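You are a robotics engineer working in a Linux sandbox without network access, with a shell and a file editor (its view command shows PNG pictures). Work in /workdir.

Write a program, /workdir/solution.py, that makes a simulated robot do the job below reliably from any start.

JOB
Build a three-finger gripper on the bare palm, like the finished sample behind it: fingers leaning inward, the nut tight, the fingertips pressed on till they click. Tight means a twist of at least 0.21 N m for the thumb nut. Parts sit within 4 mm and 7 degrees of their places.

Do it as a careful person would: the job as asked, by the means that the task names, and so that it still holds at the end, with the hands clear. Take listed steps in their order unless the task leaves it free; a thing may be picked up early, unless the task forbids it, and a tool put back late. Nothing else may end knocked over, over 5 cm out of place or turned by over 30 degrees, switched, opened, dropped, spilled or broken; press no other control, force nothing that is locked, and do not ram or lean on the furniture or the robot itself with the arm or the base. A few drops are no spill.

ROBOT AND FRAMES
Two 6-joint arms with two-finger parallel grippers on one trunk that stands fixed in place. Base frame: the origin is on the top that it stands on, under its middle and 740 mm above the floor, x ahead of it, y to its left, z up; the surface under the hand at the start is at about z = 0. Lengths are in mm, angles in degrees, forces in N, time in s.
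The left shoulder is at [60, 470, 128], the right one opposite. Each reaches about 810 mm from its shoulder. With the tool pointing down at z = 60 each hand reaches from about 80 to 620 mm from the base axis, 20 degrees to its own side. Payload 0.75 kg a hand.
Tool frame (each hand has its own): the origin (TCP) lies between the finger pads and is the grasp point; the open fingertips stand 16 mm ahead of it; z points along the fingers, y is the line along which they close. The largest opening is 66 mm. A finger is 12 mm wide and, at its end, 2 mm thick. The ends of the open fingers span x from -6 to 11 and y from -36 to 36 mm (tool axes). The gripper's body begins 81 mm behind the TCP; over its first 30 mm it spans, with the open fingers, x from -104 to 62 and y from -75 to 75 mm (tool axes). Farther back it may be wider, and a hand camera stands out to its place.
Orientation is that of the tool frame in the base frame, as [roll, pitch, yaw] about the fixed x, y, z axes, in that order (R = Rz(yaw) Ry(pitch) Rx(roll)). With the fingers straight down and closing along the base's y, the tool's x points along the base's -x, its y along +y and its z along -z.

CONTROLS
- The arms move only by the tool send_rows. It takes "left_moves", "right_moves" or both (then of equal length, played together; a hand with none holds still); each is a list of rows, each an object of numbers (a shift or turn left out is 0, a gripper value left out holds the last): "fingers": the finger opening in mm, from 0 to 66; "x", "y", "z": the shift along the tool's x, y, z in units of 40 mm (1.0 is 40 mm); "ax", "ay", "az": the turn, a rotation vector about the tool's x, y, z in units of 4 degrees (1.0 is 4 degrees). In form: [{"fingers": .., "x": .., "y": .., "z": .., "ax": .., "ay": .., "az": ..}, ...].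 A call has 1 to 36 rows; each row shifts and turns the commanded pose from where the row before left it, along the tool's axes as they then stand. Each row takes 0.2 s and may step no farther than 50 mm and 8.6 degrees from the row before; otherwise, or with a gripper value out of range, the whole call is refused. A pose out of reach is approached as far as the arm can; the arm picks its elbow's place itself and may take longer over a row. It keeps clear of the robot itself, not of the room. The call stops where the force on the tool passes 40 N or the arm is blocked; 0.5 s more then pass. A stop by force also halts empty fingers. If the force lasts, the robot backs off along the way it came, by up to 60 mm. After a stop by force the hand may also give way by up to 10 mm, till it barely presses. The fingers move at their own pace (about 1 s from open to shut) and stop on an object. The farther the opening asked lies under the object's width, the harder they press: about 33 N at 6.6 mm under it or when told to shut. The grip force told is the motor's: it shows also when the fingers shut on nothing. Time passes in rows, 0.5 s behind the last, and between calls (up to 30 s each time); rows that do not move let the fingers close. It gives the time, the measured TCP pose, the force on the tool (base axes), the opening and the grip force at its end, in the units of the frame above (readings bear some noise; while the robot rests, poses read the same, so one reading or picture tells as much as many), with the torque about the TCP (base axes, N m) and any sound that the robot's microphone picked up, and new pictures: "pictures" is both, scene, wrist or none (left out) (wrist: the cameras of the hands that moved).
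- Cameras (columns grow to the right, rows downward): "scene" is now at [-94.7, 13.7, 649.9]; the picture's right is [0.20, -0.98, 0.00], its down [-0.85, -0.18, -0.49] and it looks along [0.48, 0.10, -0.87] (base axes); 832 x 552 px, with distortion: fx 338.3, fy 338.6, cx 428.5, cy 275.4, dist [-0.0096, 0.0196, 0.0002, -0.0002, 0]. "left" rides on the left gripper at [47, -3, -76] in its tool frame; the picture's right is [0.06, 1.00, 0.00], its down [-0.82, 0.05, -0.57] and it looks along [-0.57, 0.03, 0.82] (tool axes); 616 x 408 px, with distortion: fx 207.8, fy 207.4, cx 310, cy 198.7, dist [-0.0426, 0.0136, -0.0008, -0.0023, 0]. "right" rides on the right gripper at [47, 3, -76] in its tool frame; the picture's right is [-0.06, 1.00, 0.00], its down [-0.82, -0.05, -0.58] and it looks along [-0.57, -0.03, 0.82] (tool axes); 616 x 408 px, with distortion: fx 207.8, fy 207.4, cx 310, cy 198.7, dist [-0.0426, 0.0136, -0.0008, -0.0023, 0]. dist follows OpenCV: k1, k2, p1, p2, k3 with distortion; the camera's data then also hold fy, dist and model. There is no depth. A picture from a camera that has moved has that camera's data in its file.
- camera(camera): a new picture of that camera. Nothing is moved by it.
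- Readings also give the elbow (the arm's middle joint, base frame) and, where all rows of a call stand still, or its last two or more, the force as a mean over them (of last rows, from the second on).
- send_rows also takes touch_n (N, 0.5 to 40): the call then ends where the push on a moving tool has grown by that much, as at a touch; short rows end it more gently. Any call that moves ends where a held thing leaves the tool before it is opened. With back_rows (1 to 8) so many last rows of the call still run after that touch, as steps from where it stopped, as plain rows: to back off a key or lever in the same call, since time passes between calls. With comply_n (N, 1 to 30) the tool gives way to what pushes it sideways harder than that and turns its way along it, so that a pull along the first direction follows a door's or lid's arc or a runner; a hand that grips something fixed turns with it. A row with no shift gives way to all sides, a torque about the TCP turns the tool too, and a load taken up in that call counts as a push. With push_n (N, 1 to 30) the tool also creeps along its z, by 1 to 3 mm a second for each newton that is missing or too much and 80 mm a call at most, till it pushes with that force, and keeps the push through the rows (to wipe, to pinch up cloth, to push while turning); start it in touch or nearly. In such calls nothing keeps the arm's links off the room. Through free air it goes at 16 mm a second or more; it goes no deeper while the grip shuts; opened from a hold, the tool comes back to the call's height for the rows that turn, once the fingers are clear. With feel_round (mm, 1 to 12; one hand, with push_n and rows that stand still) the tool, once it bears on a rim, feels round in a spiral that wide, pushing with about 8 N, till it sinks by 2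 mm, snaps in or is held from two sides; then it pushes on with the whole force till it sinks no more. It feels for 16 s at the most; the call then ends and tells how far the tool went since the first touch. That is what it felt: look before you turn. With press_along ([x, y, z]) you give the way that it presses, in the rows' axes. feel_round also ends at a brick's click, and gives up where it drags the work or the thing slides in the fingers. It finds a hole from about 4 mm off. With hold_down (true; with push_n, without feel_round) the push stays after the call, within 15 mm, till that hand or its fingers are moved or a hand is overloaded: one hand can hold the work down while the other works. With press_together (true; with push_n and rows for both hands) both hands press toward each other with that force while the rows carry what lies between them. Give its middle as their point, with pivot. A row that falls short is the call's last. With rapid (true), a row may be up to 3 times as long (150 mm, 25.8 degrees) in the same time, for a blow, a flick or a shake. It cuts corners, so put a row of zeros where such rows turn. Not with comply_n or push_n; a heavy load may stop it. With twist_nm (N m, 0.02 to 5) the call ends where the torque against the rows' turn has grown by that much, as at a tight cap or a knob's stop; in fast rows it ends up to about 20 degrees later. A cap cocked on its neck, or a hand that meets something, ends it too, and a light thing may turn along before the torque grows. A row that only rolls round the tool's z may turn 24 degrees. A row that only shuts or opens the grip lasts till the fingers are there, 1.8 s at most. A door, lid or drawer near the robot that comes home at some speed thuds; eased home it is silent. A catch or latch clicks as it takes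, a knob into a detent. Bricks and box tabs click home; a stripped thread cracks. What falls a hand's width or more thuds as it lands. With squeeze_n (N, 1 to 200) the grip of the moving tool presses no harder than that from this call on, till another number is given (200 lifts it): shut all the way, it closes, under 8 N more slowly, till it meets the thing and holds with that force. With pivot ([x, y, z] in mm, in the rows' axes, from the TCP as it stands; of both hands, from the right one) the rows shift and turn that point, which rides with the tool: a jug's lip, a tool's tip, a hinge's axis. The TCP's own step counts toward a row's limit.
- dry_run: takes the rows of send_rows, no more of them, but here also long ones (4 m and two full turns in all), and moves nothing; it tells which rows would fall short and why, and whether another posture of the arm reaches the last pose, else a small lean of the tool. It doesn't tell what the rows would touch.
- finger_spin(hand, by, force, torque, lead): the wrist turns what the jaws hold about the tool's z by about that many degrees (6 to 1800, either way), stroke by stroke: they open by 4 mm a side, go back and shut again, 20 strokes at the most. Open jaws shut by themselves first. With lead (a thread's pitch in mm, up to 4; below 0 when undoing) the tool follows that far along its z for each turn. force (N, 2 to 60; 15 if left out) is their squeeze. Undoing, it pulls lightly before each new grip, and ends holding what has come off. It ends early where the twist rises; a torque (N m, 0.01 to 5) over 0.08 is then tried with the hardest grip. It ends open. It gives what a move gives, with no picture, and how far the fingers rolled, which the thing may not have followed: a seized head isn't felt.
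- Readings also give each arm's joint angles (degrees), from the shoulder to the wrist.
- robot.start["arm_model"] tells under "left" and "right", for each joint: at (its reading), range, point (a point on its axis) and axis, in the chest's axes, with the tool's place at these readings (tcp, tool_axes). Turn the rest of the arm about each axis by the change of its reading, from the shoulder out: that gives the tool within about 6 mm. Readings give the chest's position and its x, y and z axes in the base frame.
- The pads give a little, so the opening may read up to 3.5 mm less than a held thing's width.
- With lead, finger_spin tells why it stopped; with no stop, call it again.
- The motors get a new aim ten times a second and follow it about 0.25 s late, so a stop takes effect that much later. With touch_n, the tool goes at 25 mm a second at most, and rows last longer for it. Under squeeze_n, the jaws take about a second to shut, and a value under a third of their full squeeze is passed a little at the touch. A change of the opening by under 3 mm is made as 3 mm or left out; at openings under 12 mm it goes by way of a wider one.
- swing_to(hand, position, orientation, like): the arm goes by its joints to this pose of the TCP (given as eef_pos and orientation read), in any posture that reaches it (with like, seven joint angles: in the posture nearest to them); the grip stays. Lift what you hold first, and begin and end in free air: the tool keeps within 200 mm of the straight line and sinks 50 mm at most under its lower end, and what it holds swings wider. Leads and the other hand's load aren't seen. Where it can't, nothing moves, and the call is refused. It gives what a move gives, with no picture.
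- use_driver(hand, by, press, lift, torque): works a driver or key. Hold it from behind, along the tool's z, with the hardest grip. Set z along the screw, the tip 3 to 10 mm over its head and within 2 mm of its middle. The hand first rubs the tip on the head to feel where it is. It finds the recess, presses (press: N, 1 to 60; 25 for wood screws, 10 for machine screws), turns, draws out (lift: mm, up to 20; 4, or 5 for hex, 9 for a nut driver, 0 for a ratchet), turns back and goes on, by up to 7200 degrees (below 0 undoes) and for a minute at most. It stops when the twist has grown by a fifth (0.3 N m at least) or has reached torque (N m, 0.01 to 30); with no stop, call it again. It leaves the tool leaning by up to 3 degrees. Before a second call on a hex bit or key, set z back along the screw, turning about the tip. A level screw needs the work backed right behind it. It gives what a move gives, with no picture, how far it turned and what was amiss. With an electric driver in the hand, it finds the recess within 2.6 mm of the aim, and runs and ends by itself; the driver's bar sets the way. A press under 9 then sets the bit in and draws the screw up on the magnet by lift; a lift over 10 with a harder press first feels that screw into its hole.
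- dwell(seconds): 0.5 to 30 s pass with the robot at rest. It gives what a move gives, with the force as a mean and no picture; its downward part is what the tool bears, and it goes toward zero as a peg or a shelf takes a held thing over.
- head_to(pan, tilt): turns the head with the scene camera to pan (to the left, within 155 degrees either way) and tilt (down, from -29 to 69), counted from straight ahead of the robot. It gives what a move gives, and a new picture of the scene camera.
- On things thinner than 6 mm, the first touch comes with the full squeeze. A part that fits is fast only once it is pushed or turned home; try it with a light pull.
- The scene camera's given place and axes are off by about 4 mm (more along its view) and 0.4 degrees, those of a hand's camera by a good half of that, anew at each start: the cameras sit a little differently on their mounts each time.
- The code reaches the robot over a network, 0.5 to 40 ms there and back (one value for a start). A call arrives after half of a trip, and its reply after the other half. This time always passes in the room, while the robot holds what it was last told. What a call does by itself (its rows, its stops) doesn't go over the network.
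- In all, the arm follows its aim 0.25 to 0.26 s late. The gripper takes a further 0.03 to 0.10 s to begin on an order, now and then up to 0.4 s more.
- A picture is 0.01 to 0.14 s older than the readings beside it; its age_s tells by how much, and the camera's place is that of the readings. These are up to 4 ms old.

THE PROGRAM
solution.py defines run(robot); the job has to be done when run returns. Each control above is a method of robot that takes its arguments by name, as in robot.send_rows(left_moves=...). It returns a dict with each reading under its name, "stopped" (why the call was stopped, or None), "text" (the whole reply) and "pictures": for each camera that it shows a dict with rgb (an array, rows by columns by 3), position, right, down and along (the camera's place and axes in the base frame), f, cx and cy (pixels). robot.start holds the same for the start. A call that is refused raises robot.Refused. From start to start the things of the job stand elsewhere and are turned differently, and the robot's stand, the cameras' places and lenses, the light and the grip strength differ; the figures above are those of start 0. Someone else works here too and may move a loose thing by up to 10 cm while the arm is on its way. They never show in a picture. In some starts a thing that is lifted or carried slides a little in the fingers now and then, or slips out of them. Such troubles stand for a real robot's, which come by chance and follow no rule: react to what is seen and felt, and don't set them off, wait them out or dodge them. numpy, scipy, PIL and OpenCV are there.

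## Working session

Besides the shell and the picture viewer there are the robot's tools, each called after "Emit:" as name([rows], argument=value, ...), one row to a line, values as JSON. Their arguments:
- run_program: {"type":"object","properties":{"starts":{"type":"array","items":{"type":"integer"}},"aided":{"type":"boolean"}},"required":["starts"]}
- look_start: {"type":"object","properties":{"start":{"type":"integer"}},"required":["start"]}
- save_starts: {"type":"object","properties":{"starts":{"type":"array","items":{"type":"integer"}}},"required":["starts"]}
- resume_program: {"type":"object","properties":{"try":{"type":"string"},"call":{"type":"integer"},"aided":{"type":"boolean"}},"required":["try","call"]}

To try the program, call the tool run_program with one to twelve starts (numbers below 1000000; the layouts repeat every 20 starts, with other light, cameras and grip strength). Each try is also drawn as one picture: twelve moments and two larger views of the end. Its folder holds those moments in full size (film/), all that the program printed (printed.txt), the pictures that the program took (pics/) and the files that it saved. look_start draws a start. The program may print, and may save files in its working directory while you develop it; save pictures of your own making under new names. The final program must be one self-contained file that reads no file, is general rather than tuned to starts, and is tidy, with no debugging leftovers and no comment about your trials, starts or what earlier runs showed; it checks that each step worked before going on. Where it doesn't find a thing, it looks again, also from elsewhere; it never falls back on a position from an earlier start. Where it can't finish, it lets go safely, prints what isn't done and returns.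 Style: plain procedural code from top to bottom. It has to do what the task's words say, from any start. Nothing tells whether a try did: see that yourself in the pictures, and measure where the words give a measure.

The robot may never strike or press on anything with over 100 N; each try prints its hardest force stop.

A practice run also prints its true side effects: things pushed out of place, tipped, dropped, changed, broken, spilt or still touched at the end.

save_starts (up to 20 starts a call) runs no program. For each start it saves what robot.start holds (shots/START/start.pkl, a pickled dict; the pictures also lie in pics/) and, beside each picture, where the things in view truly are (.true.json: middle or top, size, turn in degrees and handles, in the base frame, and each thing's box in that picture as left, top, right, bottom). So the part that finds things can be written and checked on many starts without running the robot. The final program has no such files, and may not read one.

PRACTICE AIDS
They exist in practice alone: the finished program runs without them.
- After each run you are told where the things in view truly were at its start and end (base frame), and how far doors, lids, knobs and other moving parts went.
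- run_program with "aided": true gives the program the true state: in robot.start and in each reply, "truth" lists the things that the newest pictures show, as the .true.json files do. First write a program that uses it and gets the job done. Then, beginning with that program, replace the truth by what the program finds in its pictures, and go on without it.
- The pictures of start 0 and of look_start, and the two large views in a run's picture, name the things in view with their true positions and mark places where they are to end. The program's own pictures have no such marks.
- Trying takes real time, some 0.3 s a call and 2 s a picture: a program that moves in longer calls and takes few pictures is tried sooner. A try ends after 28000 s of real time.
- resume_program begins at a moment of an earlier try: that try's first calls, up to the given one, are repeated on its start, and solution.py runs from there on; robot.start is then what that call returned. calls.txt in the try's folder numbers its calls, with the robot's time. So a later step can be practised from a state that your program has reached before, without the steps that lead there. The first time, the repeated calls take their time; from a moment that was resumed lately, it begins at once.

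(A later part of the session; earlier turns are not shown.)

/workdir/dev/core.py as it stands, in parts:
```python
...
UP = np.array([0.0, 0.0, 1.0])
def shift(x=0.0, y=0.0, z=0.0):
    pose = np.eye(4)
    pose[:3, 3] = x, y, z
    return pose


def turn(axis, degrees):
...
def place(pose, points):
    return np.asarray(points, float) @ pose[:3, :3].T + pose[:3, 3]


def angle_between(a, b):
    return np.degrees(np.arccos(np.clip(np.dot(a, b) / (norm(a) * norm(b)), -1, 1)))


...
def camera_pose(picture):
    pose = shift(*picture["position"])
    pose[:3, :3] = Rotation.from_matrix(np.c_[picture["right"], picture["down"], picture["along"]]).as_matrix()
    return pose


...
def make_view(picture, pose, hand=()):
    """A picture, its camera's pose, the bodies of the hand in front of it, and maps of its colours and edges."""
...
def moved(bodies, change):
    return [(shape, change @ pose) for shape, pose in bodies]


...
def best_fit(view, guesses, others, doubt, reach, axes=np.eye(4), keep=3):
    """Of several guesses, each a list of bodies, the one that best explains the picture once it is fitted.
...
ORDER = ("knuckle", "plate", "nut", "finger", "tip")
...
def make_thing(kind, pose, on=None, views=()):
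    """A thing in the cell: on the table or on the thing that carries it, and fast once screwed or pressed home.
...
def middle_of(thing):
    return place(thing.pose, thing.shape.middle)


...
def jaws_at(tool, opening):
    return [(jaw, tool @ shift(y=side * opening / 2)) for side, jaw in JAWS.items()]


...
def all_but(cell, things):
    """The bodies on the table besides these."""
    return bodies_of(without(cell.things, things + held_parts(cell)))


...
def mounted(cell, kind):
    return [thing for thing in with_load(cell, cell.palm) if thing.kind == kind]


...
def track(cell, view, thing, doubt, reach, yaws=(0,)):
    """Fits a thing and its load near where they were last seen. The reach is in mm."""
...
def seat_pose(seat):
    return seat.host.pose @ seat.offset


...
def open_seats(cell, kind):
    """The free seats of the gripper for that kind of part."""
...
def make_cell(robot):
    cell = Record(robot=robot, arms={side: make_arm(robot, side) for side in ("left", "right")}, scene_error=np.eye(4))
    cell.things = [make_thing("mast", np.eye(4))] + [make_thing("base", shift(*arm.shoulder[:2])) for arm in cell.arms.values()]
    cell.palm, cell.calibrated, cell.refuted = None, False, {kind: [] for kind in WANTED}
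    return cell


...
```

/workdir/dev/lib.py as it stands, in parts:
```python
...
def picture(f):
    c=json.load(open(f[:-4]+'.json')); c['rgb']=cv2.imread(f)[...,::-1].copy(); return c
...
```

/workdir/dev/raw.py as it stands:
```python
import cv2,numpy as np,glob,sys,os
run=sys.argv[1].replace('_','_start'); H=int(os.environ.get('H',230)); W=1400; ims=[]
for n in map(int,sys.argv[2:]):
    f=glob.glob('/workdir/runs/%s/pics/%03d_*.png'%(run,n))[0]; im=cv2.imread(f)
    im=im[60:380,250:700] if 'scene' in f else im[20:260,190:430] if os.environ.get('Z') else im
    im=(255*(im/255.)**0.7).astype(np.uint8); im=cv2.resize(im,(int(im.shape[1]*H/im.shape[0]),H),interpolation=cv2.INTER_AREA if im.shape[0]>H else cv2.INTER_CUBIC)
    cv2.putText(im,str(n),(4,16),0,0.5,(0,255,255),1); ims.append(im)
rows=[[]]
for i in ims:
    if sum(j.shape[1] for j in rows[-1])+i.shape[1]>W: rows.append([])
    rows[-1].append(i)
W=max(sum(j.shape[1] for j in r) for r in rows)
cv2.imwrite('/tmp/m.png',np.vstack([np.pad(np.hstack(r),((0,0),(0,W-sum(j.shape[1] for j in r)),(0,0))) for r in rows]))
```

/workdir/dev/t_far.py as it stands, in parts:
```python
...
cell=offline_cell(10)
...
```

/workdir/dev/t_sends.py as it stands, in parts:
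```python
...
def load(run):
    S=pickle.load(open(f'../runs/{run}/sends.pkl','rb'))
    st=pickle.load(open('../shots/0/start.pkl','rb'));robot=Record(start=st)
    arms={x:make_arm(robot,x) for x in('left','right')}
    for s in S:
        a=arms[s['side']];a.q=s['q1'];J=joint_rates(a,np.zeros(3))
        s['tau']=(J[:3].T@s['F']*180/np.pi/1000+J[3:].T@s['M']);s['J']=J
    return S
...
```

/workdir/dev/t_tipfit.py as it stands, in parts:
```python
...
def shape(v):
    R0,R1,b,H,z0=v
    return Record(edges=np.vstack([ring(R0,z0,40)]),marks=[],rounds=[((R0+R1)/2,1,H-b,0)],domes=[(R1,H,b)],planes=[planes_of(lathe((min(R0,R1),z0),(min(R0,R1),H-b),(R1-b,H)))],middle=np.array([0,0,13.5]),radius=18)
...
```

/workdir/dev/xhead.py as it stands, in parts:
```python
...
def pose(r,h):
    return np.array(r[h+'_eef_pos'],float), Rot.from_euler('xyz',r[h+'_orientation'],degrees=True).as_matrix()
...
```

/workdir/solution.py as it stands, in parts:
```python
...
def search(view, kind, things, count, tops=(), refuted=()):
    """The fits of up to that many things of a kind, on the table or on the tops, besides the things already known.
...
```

```bash
cd /workdir; cmp solution.py runs/045_start312/solution.py && echo "same as tested"; grep -n -i "pickle\|open(\|imwrite\|truth\|start [0-9]\|run[ _][0-9]\|TODO\|debug" solution.py; python - <<'EOF'
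import glob,re,collections,numpy as np
Z=collections.defaultdict(list)
for f in glob.glob('runs/0*_start*/out.txt'):
    for l in open(f):
        m=re.search(r"LEFT TIP fast (\w+) push (\S+) click (\w+) (.*)",l)
        if m:
            t=re.search(r"'ertip', \[[^,]+, [^,]+, ([\d.]+)\]",m.group(4))
            if t: Z['fast '+m.group(1),'click '+m.group(3)].append(float(t.group(1)))
for k,v in Z.items(): print(k,len(v),sorted(collections.Counter(np.round(np.array(v)*2)/2).items()))
EOF
ls runs/045_start308/pics | grep png | tail -22 | tr '\n' ' '; tail -42 runs/045_start308/calls.txt | awk '{printf "%s:%s ",$1,$2}'
```

```text
same as tested
472_right.png 475_right.png 477_right.png 483_right.png 485_right.png 492_right.png 507_right.png 510_right.png 512_right.png 519_right.png 521_right.png 525_right.png 539_right.png 545_left.png 547_left.png 553_left.png 555_left.png 560_left.png 576_left.png 579_left.png 582_left.png 585_left.png 496:783.3 497:784.0 498:784.9 499:785.8 500:786.5 501:787.7 502:789.8 503:790.5 504:796.1 505:796.8 506:798.0 507:798.7 508:799.4 509:800.1 510:800.9 511:802.1 512:802.8 513:803.5 514:804.3 515:805.2 516:806.0 517:806.7 518:807.4 519:808.1 520:808.9 521:809.6 522:810.3 523:811.3 524:812.4 525:814.1 526:814.8 527:816.1 528:818.7 529:819.5 530:823.9 531:824.7 532:832.8 533:833.9 534:834.6 535:840.5 536:841.2 537:841.9 
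```

```bash
cd /workdir && grep -h "LEFT TIP" runs/0*_start*/out.txt | grep -v '\[\]$' | tail -3 | cut -c1-260; python - <<'EOF'
import glob,re,collections,numpy as np
Z=collections.defaultdict(list)
for f in glob.glob('/workdir/runs/0*_start*/out.txt'):
    for l in open(f):
        m=re.search(r"LEFT TIP fast (\w+) push (\S+) click (\w+) (.*)",l)
        if m:
            t=re.search(r"tip', \[[^,]+, [^,]+, ([\d.]+)\]",m.group(4))
            if t: Z['fast '+m.group(1),'click '+m.group(3)].append(float(t.group(1)))
for k,v in Z.items(): print(k,len(v),[(float(a),b) for a,b in sorted(collections.Counter(np.round(np.array(v)*2)/2).items())])
EOF
Z=1 H=330 python dev/raw.py 045_308 560 576 579 585
```

```text
482  LEFT TIP fast True push 14.6 click True [('finger', [215.0, 62.0, 115.0], 0), ('gertip', [223.0, 60.0, 168.0], 1)]
518  LEFT TIP fast True push 14.3 click True [('finger', [273.0, 10.0, 115.0], 0), ('gertip', [270.0, 18.0, 168.0], 1)]
562  LEFT TIP fast True push 11.4 click True [('finger', [289.0, 86.0, 115.0], 0), ('gertip', [283.0, 80.0, 168.0], 0)]
('fast True', 'click True') 44 [(167.0, 1), (168.0, 43)]
```

View /tmp/m.png

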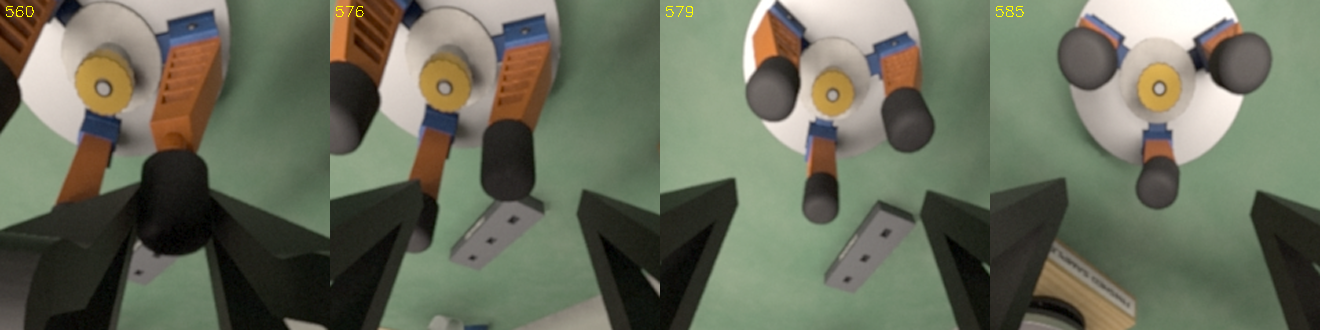

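```bash
cd /workdir && cat > solution.py <<'EOF'
def run(robot):
    def show(tag, r):
        print(tag, "heard:", r.get("heard"), "force:", r.get("left_contact_force"), "pos:", r.get("left_eef_pos"), "open:", r.get("left_opening"))
    show("start", robot.start)
    r = robot.send_rows(left_moves=[{}], pictures="wrist")
    show("still", r)
    t = r.get("truth") or []
    print([(x["centre"], x["tilt"]) for x in (t["things"] if isinstance(t, dict) else t) if "tip" in x["name"]])
    for _ in range(5):
        r = robot.send_rows(left_moves=[{"z": 0.07}, {}])
        show("push", r)
        if r["stopped"] or r["left_contact_force"][2] > 32:
            break
    r = robot.send_rows(left_moves=[{}], pictures="wrist")
    t = r.get("truth") or []
    print([(x["centre"], x["tilt"]) for x in (t["things"] if isinstance(t, dict) else t) if "tip" in x["name"]])
EOF
```

```text
(no output)
```

Emit:
resume_program(try="045_start308", call=522, aided=true)

```text
start 308: the program ran to its end; ended at 816 s after 7 calls; force stops 0; side effects: grip finger is still touched; grip tip is still touched; picture: runs/046_start308/film.png
truly, at the start (base frame, mm): gripper palm middle [260.0, 52.0, 48.0], turned 80.0 degrees; clamp plate middle [298.0, 186.0, 11.0], turned -4.0 degrees; knuckle middle [193.0, 181.0, 19.0], turned 75.0 degrees; gripper finger middle [422.0, -73.0, 55.0], turned -87.0 degrees; knuckle middle [237.0, -83.0, 19.0], turned -100.0 degrees; gripper finger middle [424.0, -128.0, 55.0], turned -87.0 degrees; knuckle middle [215.0, 330.0, 19.0], turned -88.0 degrees; gripper finger middle [427.0, -182.0, 55.0], turned -87.0 degrees; thumb nut middle [281.0, 322.0, 8.0], turned -98.0 degrees; rubber fingertip middle [269.0, -161.0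, 14.0], turned -110.0 degrees; rubber fingertip middle [322.0, -198.0, 14.0], turned -56.0 degrees; rubber fingertip middle [112.0, -166.0, 14.0], turned -81.0 degrees; finger holder middle [424.0, -131.0, 12.0], turned -87.0 degrees
truly, at the end (base frame, mm): gripper palm middle [258.0, 54.0, 48.0], turned 78.0 degrees; clamp plate middle [258.0, 53.0, 69.0], turned -2.0 degrees; knuckle middle [286.0, 83.0, 65.0], turned 48.0 degrees; gripper finger middle [215.0, 64.0, 115.0], turned 169.0 degrees; knuckle middle [219.0, 63.0, 65.0], turned 168.0 degrees; gripper finger middle [272.0, 11.0, 115.0], turned -73.0 degrees; knuckle middle [270.0, 15.0, 65.0], turned -72.0 degrees; gripper finger middle [290.0, 84.0, 115.0], turned 48.0 degrees; thumb nut middle [258.0, 54.0, 87.0], turned -158.0 degrees; rubber fingertip middle [269.0, 19.0, 168.0], turned 178.0 degrees; rubber fingertip middle [223.0, 62.0, 168.0], turned -23.0 degrees; rubber fingertip middle [286.0, 74.0, 167.0], turned -45.0 degrees; finger holder middle [420.0, -136.0, 12.0], turned -86.0 degrees; safety goggles middle [590.0, -540.0, 37.0], turned -77.0 degrees
start heard: snap force: [1.2, -2.3, 16.3] pos: [285.0, 72.5, 174.0] open: 19.9
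still heard: None force: [0.6, -2.9, 16.0] pos: [285.0, 72.5, 173.8] open: 19.9
[([269.0, 19.0, 168.0], 1), ([223.0, 62.0, 168.0], 2), ([284.0, 79.0, 168.0], 9)]
push heard: None force: [0.2, -0.9, 16.9] pos: [285.8, 71.6, 172.9] open: 19.6
push heard: None force: [-0.4, -0.2, 15.6] pos: [286.1, 70.6, 172.7] open: 19.6
push heard: None force: [-0.2, 0.2, 17.7] pos: [286.5, 69.8, 172.5] open: 19.6
push heard: None force: [-0.9, -1.2, 20.5] pos: [286.9, 68.5, 172.4] open: 19.6
push heard: None force: [-1.4, -0.6, 23.0] pos: [287.5, 67.8, 172.2] open: 19.6
[([269.0, 19.0, 168.0], 1), ([223.0, 62.0, 168.0], 1), ([286.0, 74.0, 167.0], 4)]
```

```bash
cd /workdir && cp dev/keep/final_044.py solution.py && cmp solution.py runs/045_start312/solution.py && echo restored
```

```text
restored
```

```bash
cd /workdir && cat > solution.py <<'EOF'
def run(robot):
    def tips(tag):
        r = robot.send_rows(left_moves=[{}], pictures="wrist")
        t = r.get("truth") or []
        print(tag, r["left_contact_force"], [(x["centre"], x["tilt"]) for x in (t["things"] if isinstance(t, dict) else t) if "tip" in x["name"]])
    tips("held")
    robot.send_rows(left_moves=[{"z": -0.2}, {}])
    tips("eased")
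    robot.send_rows(left_moves=[{"fingers": 56}])
    robot.send_rows(left_moves=[{"z": -0.3}] * 4)
    tips("released")
EOF
```

```text
(no output)
```

Emit:
resume_program(try="045_start308", call=522, aided=true)

```text
start 308: the program ran to its end; ended at 817 s after 6 calls; force stops 0; side effects: none; picture: runs/047_start308/film.png
truly, at the start (base frame, mm): gripper palm middle [260.0, 52.0, 48.0], turned 80.0 degrees; clamp plate middle [298.0, 186.0, 11.0], turned -4.0 degrees; knuckle middle [193.0, 181.0, 19.0], turned 75.0 degrees; gripper finger middle [422.0, -73.0, 55.0], turned -87.0 degrees; knuckle middle [237.0, -83.0, 19.0], turned -100.0 degrees; gripper finger middle [424.0, -128.0, 55.0], turned -87.0 degrees; knuckle middle [215.0, 330.0, 19.0], turned -88.0 degrees; gripper finger middle [427.0, -182.0, 55.0], turned -87.0 degrees; thumb nut middle [281.0, 322.0, 8.0], turned -98.0 degrees; rubber fingertip middle [269.0, -161.0, 14.0], turned -110.0 degrees; rubber fingertip middle [322.0, -198.0, 14.0], turned -56.0 degrees; rubber fingertip middle [112.0, -166.0, 14.0], turned -81.0 degrees; finger holder middle [424.0, -131.0, 12.0], turned -87.0 degrees
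truly, at the end (base frame, mm): gripper palm middle [258.0, 54.0, 48.0], turned 78.0 degrees; clamp plate middle [258.0, 53.0, 69.0], turned -2.0 degrees; knuckle middle [285.0, 84.0, 65.0], turned 48.0 degrees; gripper finger middle [215.0, 64.0, 115.0], turned 169.0 degrees; knuckle middle [219.0, 63.0, 65.0], turned 168.0 degrees; gripper finger middle [272.0, 11.0, 115.0], turned -73.0 degrees; knuckle middle [270.0, 15.0, 65.0], turned -72.0 degrees; gripper finger middle [288.0, 87.0, 115.0], turned 47.0 degrees; thumb nut middle [258.0, 54.0, 87.0], turned -158.0 degrees; rubber fingertip middle [269.0, 19.0, 168.0], turned 178.0 degrees; rubber fingertip middle [223.0, 62.0, 168.0], turned -23.0 degrees; rubber fingertip middle [283.0, 80.0, 168.0], turned -46.0 degrees; finger holder middle [420.0, -136.0, 12.0], turned -86.0 degrees; safety goggles middle [590.0, -540.0, 37.0], turned -77.0 degrees
held [0.6, -2.9, 16.0] [([269.0, 19.0, 168.0], 1), ([223.0, 62.0, 168.0], 2), ([284.0, 79.0, 168.0], 9)]
eased [0.2, -1.9, 11.4] [([269.0, 19.0, 168.0], 1), ([223.0, 62.0, 168.0], 1), ([283.0, 80.0, 168.0], 7)]
released [0.3, -0.6, -0.6] [([269.0, 19.0, 168.0], 1), ([223.0, 62.0, 168.0], 2), ([283.0, 80.0, 168.0], 5)]
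```

```bash
cd /workdir && cp dev/keep/final_044.py solution.py && cmp solution.py runs/045_start312/solution.py && echo restored
```

```text
restored
```

```bash
cd /workdir/dev && export OMP_NUM_THREADS=1 OPENBLAS_NUM_THREADS=1 && cat > t_308.py <<'EOF'
from lib import *
st=pickle.load(open('../shots/8/start.pkl','rb')); cell=make_cell(Record(start=st)); arm=cell.arms['left']
d='../runs/045_start308/pics/'
cell.palm=make_thing('palm',shift(258,54)@turn('z',168)); cell.things.append(cell.palm)
for kind in ORDER:
    for s in open_seats(cell,kind): cell.things.append(make_thing(kind,seat_pose(s),s.host))
views=[]
for n in (576,579,582,585):
    c=picture(d+'%03d_left.png'%n); tool=camera_pose(c)@inv(arm.nominal_mount)
    v=make_view(c,camera_pose(c),jaws_at(tool,56 if n==576 else 66)); v.colours['white']=v.colours['grey']
    for doubt,reach in (((20,20,20,4,4,6),40),((4,4,4,2,2,2),8)):
        f=track(cell,v,cell.palm,doubt,reach,range(-8,9,4)); v.pose=inv(f.change)@v.pose; v.back=inv(v.pose); v.hand=moved(v.hand,inv(f.change))
    print(n,'%.2f'%f.share); views.append(v)
ims=[]
for t in mounted(cell,'tip'):
    for use in (views[1:],views):
        both=Record(**{**vars(use[-1]),'earlier':use[:-1]})
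        f=best_fit(both,[[(t.shape,t.pose@turn('x',a)@turn('y',b))] for a in(-6,0,6) for b in(-6,0,6)],all_but(cell,[t]),(3,3,2,15,15,1),4,keep=9)
        print(middle_of(t).round(),'share %.2f tilt %.1f'%(f.share,angle_between(f.pose[:3,2],UP)),f.pose[:2,2],place(f.pose,t.shape.middle).round(1))
EOF
timeout 150 python t_308.py
```

```text
576 0.76
579 0.69
582 0.72
585 0.76
[222.  62. 168.] share 0.98 tilt 1.4 [-0.01 -0.02] [222.   62.1 167.1]
[222.  62. 168.] share 0.99 tilt 1.5 [-0.01 -0.02] [222.   62.1 167.1]
[269.  19. 168.] share 0.98 tilt 1.1 [-0.02 -0.01] [269.6  19.1 167.3]
[269.  19. 168.] share 0.98 tilt 1.1 [-0.02 -0.01] [269.6  19.1 167.3]
[282.  81. 168.] share 0.98 tilt 6.7 [ 0.07 -0.09] [283.6  80.7 167.8]
[282.  81. 168.] share 0.98 tilt 6.7 [ 0.07 -0.09] [283.6  80.7 167.8]
```

```bash
cd /workdir/dev && export OMP_NUM_THREADS=1 OPENBLAS_NUM_THREADS=1 && cat > t_lean.py <<'EOF'
from lib import *
P={293:(361,-110,157),294:(293,17,-67),295:(294,-35,33),296:(332,-8,-105),297:(270,-122,-68),298:(295,60,-82),299:(355,113,-86),300:(264,-132,-70),301:(240,-93,121),302:(234,7,-95),306:(166,-18,-69),307:(157,72,-93),
303:(277,-45,150),304:(162,-59,-172),305:(348,-88,-70),308:(258,54,78),309:(262,-127,-123),310:(278,-48,-44),311:(341,-81,-110),312:(273,-133,-61)}
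for s,p in P.items():
    st=pickle.load(open(f'../shots/{s%20}/start.pkl','rb')); cell=make_cell(Record(start=st))
    d=glob.glob(f'../runs/04[45]_start{s}')[0]+'/pics/'
    cell.palm=make_thing('palm',shift(*p[:2])@turn('z',p[2]+90)); cell.things.append(cell.palm)
    for kind in ORDER:
        for x in open_seats(cell,kind): cell.things.append(make_thing(kind,seat_pose(x),x.host))
    views=[]
    for fn in sorted(glob.glob(d+'*.png'))[-3:]:
        arm=cell.arms['left' if 'left' in fn else 'right']; c=picture(fn); tool=camera_pose(c)@inv(arm.nominal_mount)
        v=make_view(c,camera_pose(c),jaws_at(tool,66)); v.colours['white']=v.colours['grey']
        for doubt,reach in (((20,20,20,4,4,6),40),((4,4,4,2,2,2),8)):
            f=track(cell,v,cell.palm,doubt,reach,range(-8,9,4)); v.pose=inv(f.change)@v.pose; v.back=inv(v.pose); v.hand=moved(v.hand,inv(f.change))
        v.ok=f.share
        if f.share>0.55: views.append(v)
    out=[]
    for t in mounted(cell,'tip') if views else ():
        both=Record(**{**vars(views[-1]),'earlier':views[:-1]})
        f=best_fit(both,[[(t.shape,t.pose@turn('x',a)@turn('y',b))] for a,b in ((0,0),(5,0),(-5,0),(0,5),(0,-5))],all_but(cell,[t]),(3,3,2,15,15,1),4,keep=5)
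        out.append('%.1f(%.2f)'%(angle_between(f.pose[:3,2],UP),f.share))
    print(s,len(views),*out,flush=True)
EOF
timeout 240 python t_lean.py; cd ..; cmp solution.py runs/045_start312/solution.py && echo "tested file in place"
```

```text
293 3 1.3(0.96) 0.7(0.94) 1.2(0.93)
294 3 0.1(1.00) 0.6(1.00) 0.2(0.98)
295 3 2.7(0.96) 3.3(0.98) 1.0(1.00)
296 3 0.9(0.88) 1.3(1.00) 1.3(0.96)
297 3 0.4(0.98) 1.3(0.92) 1.0(0.96)
298 3 3.2(0.98) 2.3(1.00) 1.3(0.98)
299 3 1.3(1.00) 3.3(1.00) 1.2(1.00)
300 3 1.0(0.97) 1.6(0.98) 2.2(1.00)
301 3 0.7(0.96) 4.5(0.89) 1.1(0.96)
302 3 0.3(0.98) 0.2(0.98) 2.4(0.96)
306 3 4.2(0.91) 1.3(0.93) 2.0(1.00)
307 3 1.4(1.00) 4.6(1.00) 1.1(1.00)
303 3 1.5(0.98) 3.4(0.97) 1.4(0.94)
304 3 2.6(0.98) 1.9(1.00) 2.8(0.90)
305 3 0.3(0.95) 1.4(0.94) 0.8(1.00)
308 3 1.4(0.99) 1.1(0.98) 6.6(0.98)
309 3 2.0(0.97) 0.9(0.98) 3.1(0.98)
310 3 0.8(0.98) 0.2(0.98) 0.2(1.00)
311 3 0.3(1.00) 0.8(0.94) 0.9(0.92)
tested file in place
```

```bash
cd /workdir && cmp solution.py runs/045_start312/solution.py && echo "tested file in place"
```

```text
tested file in place
```

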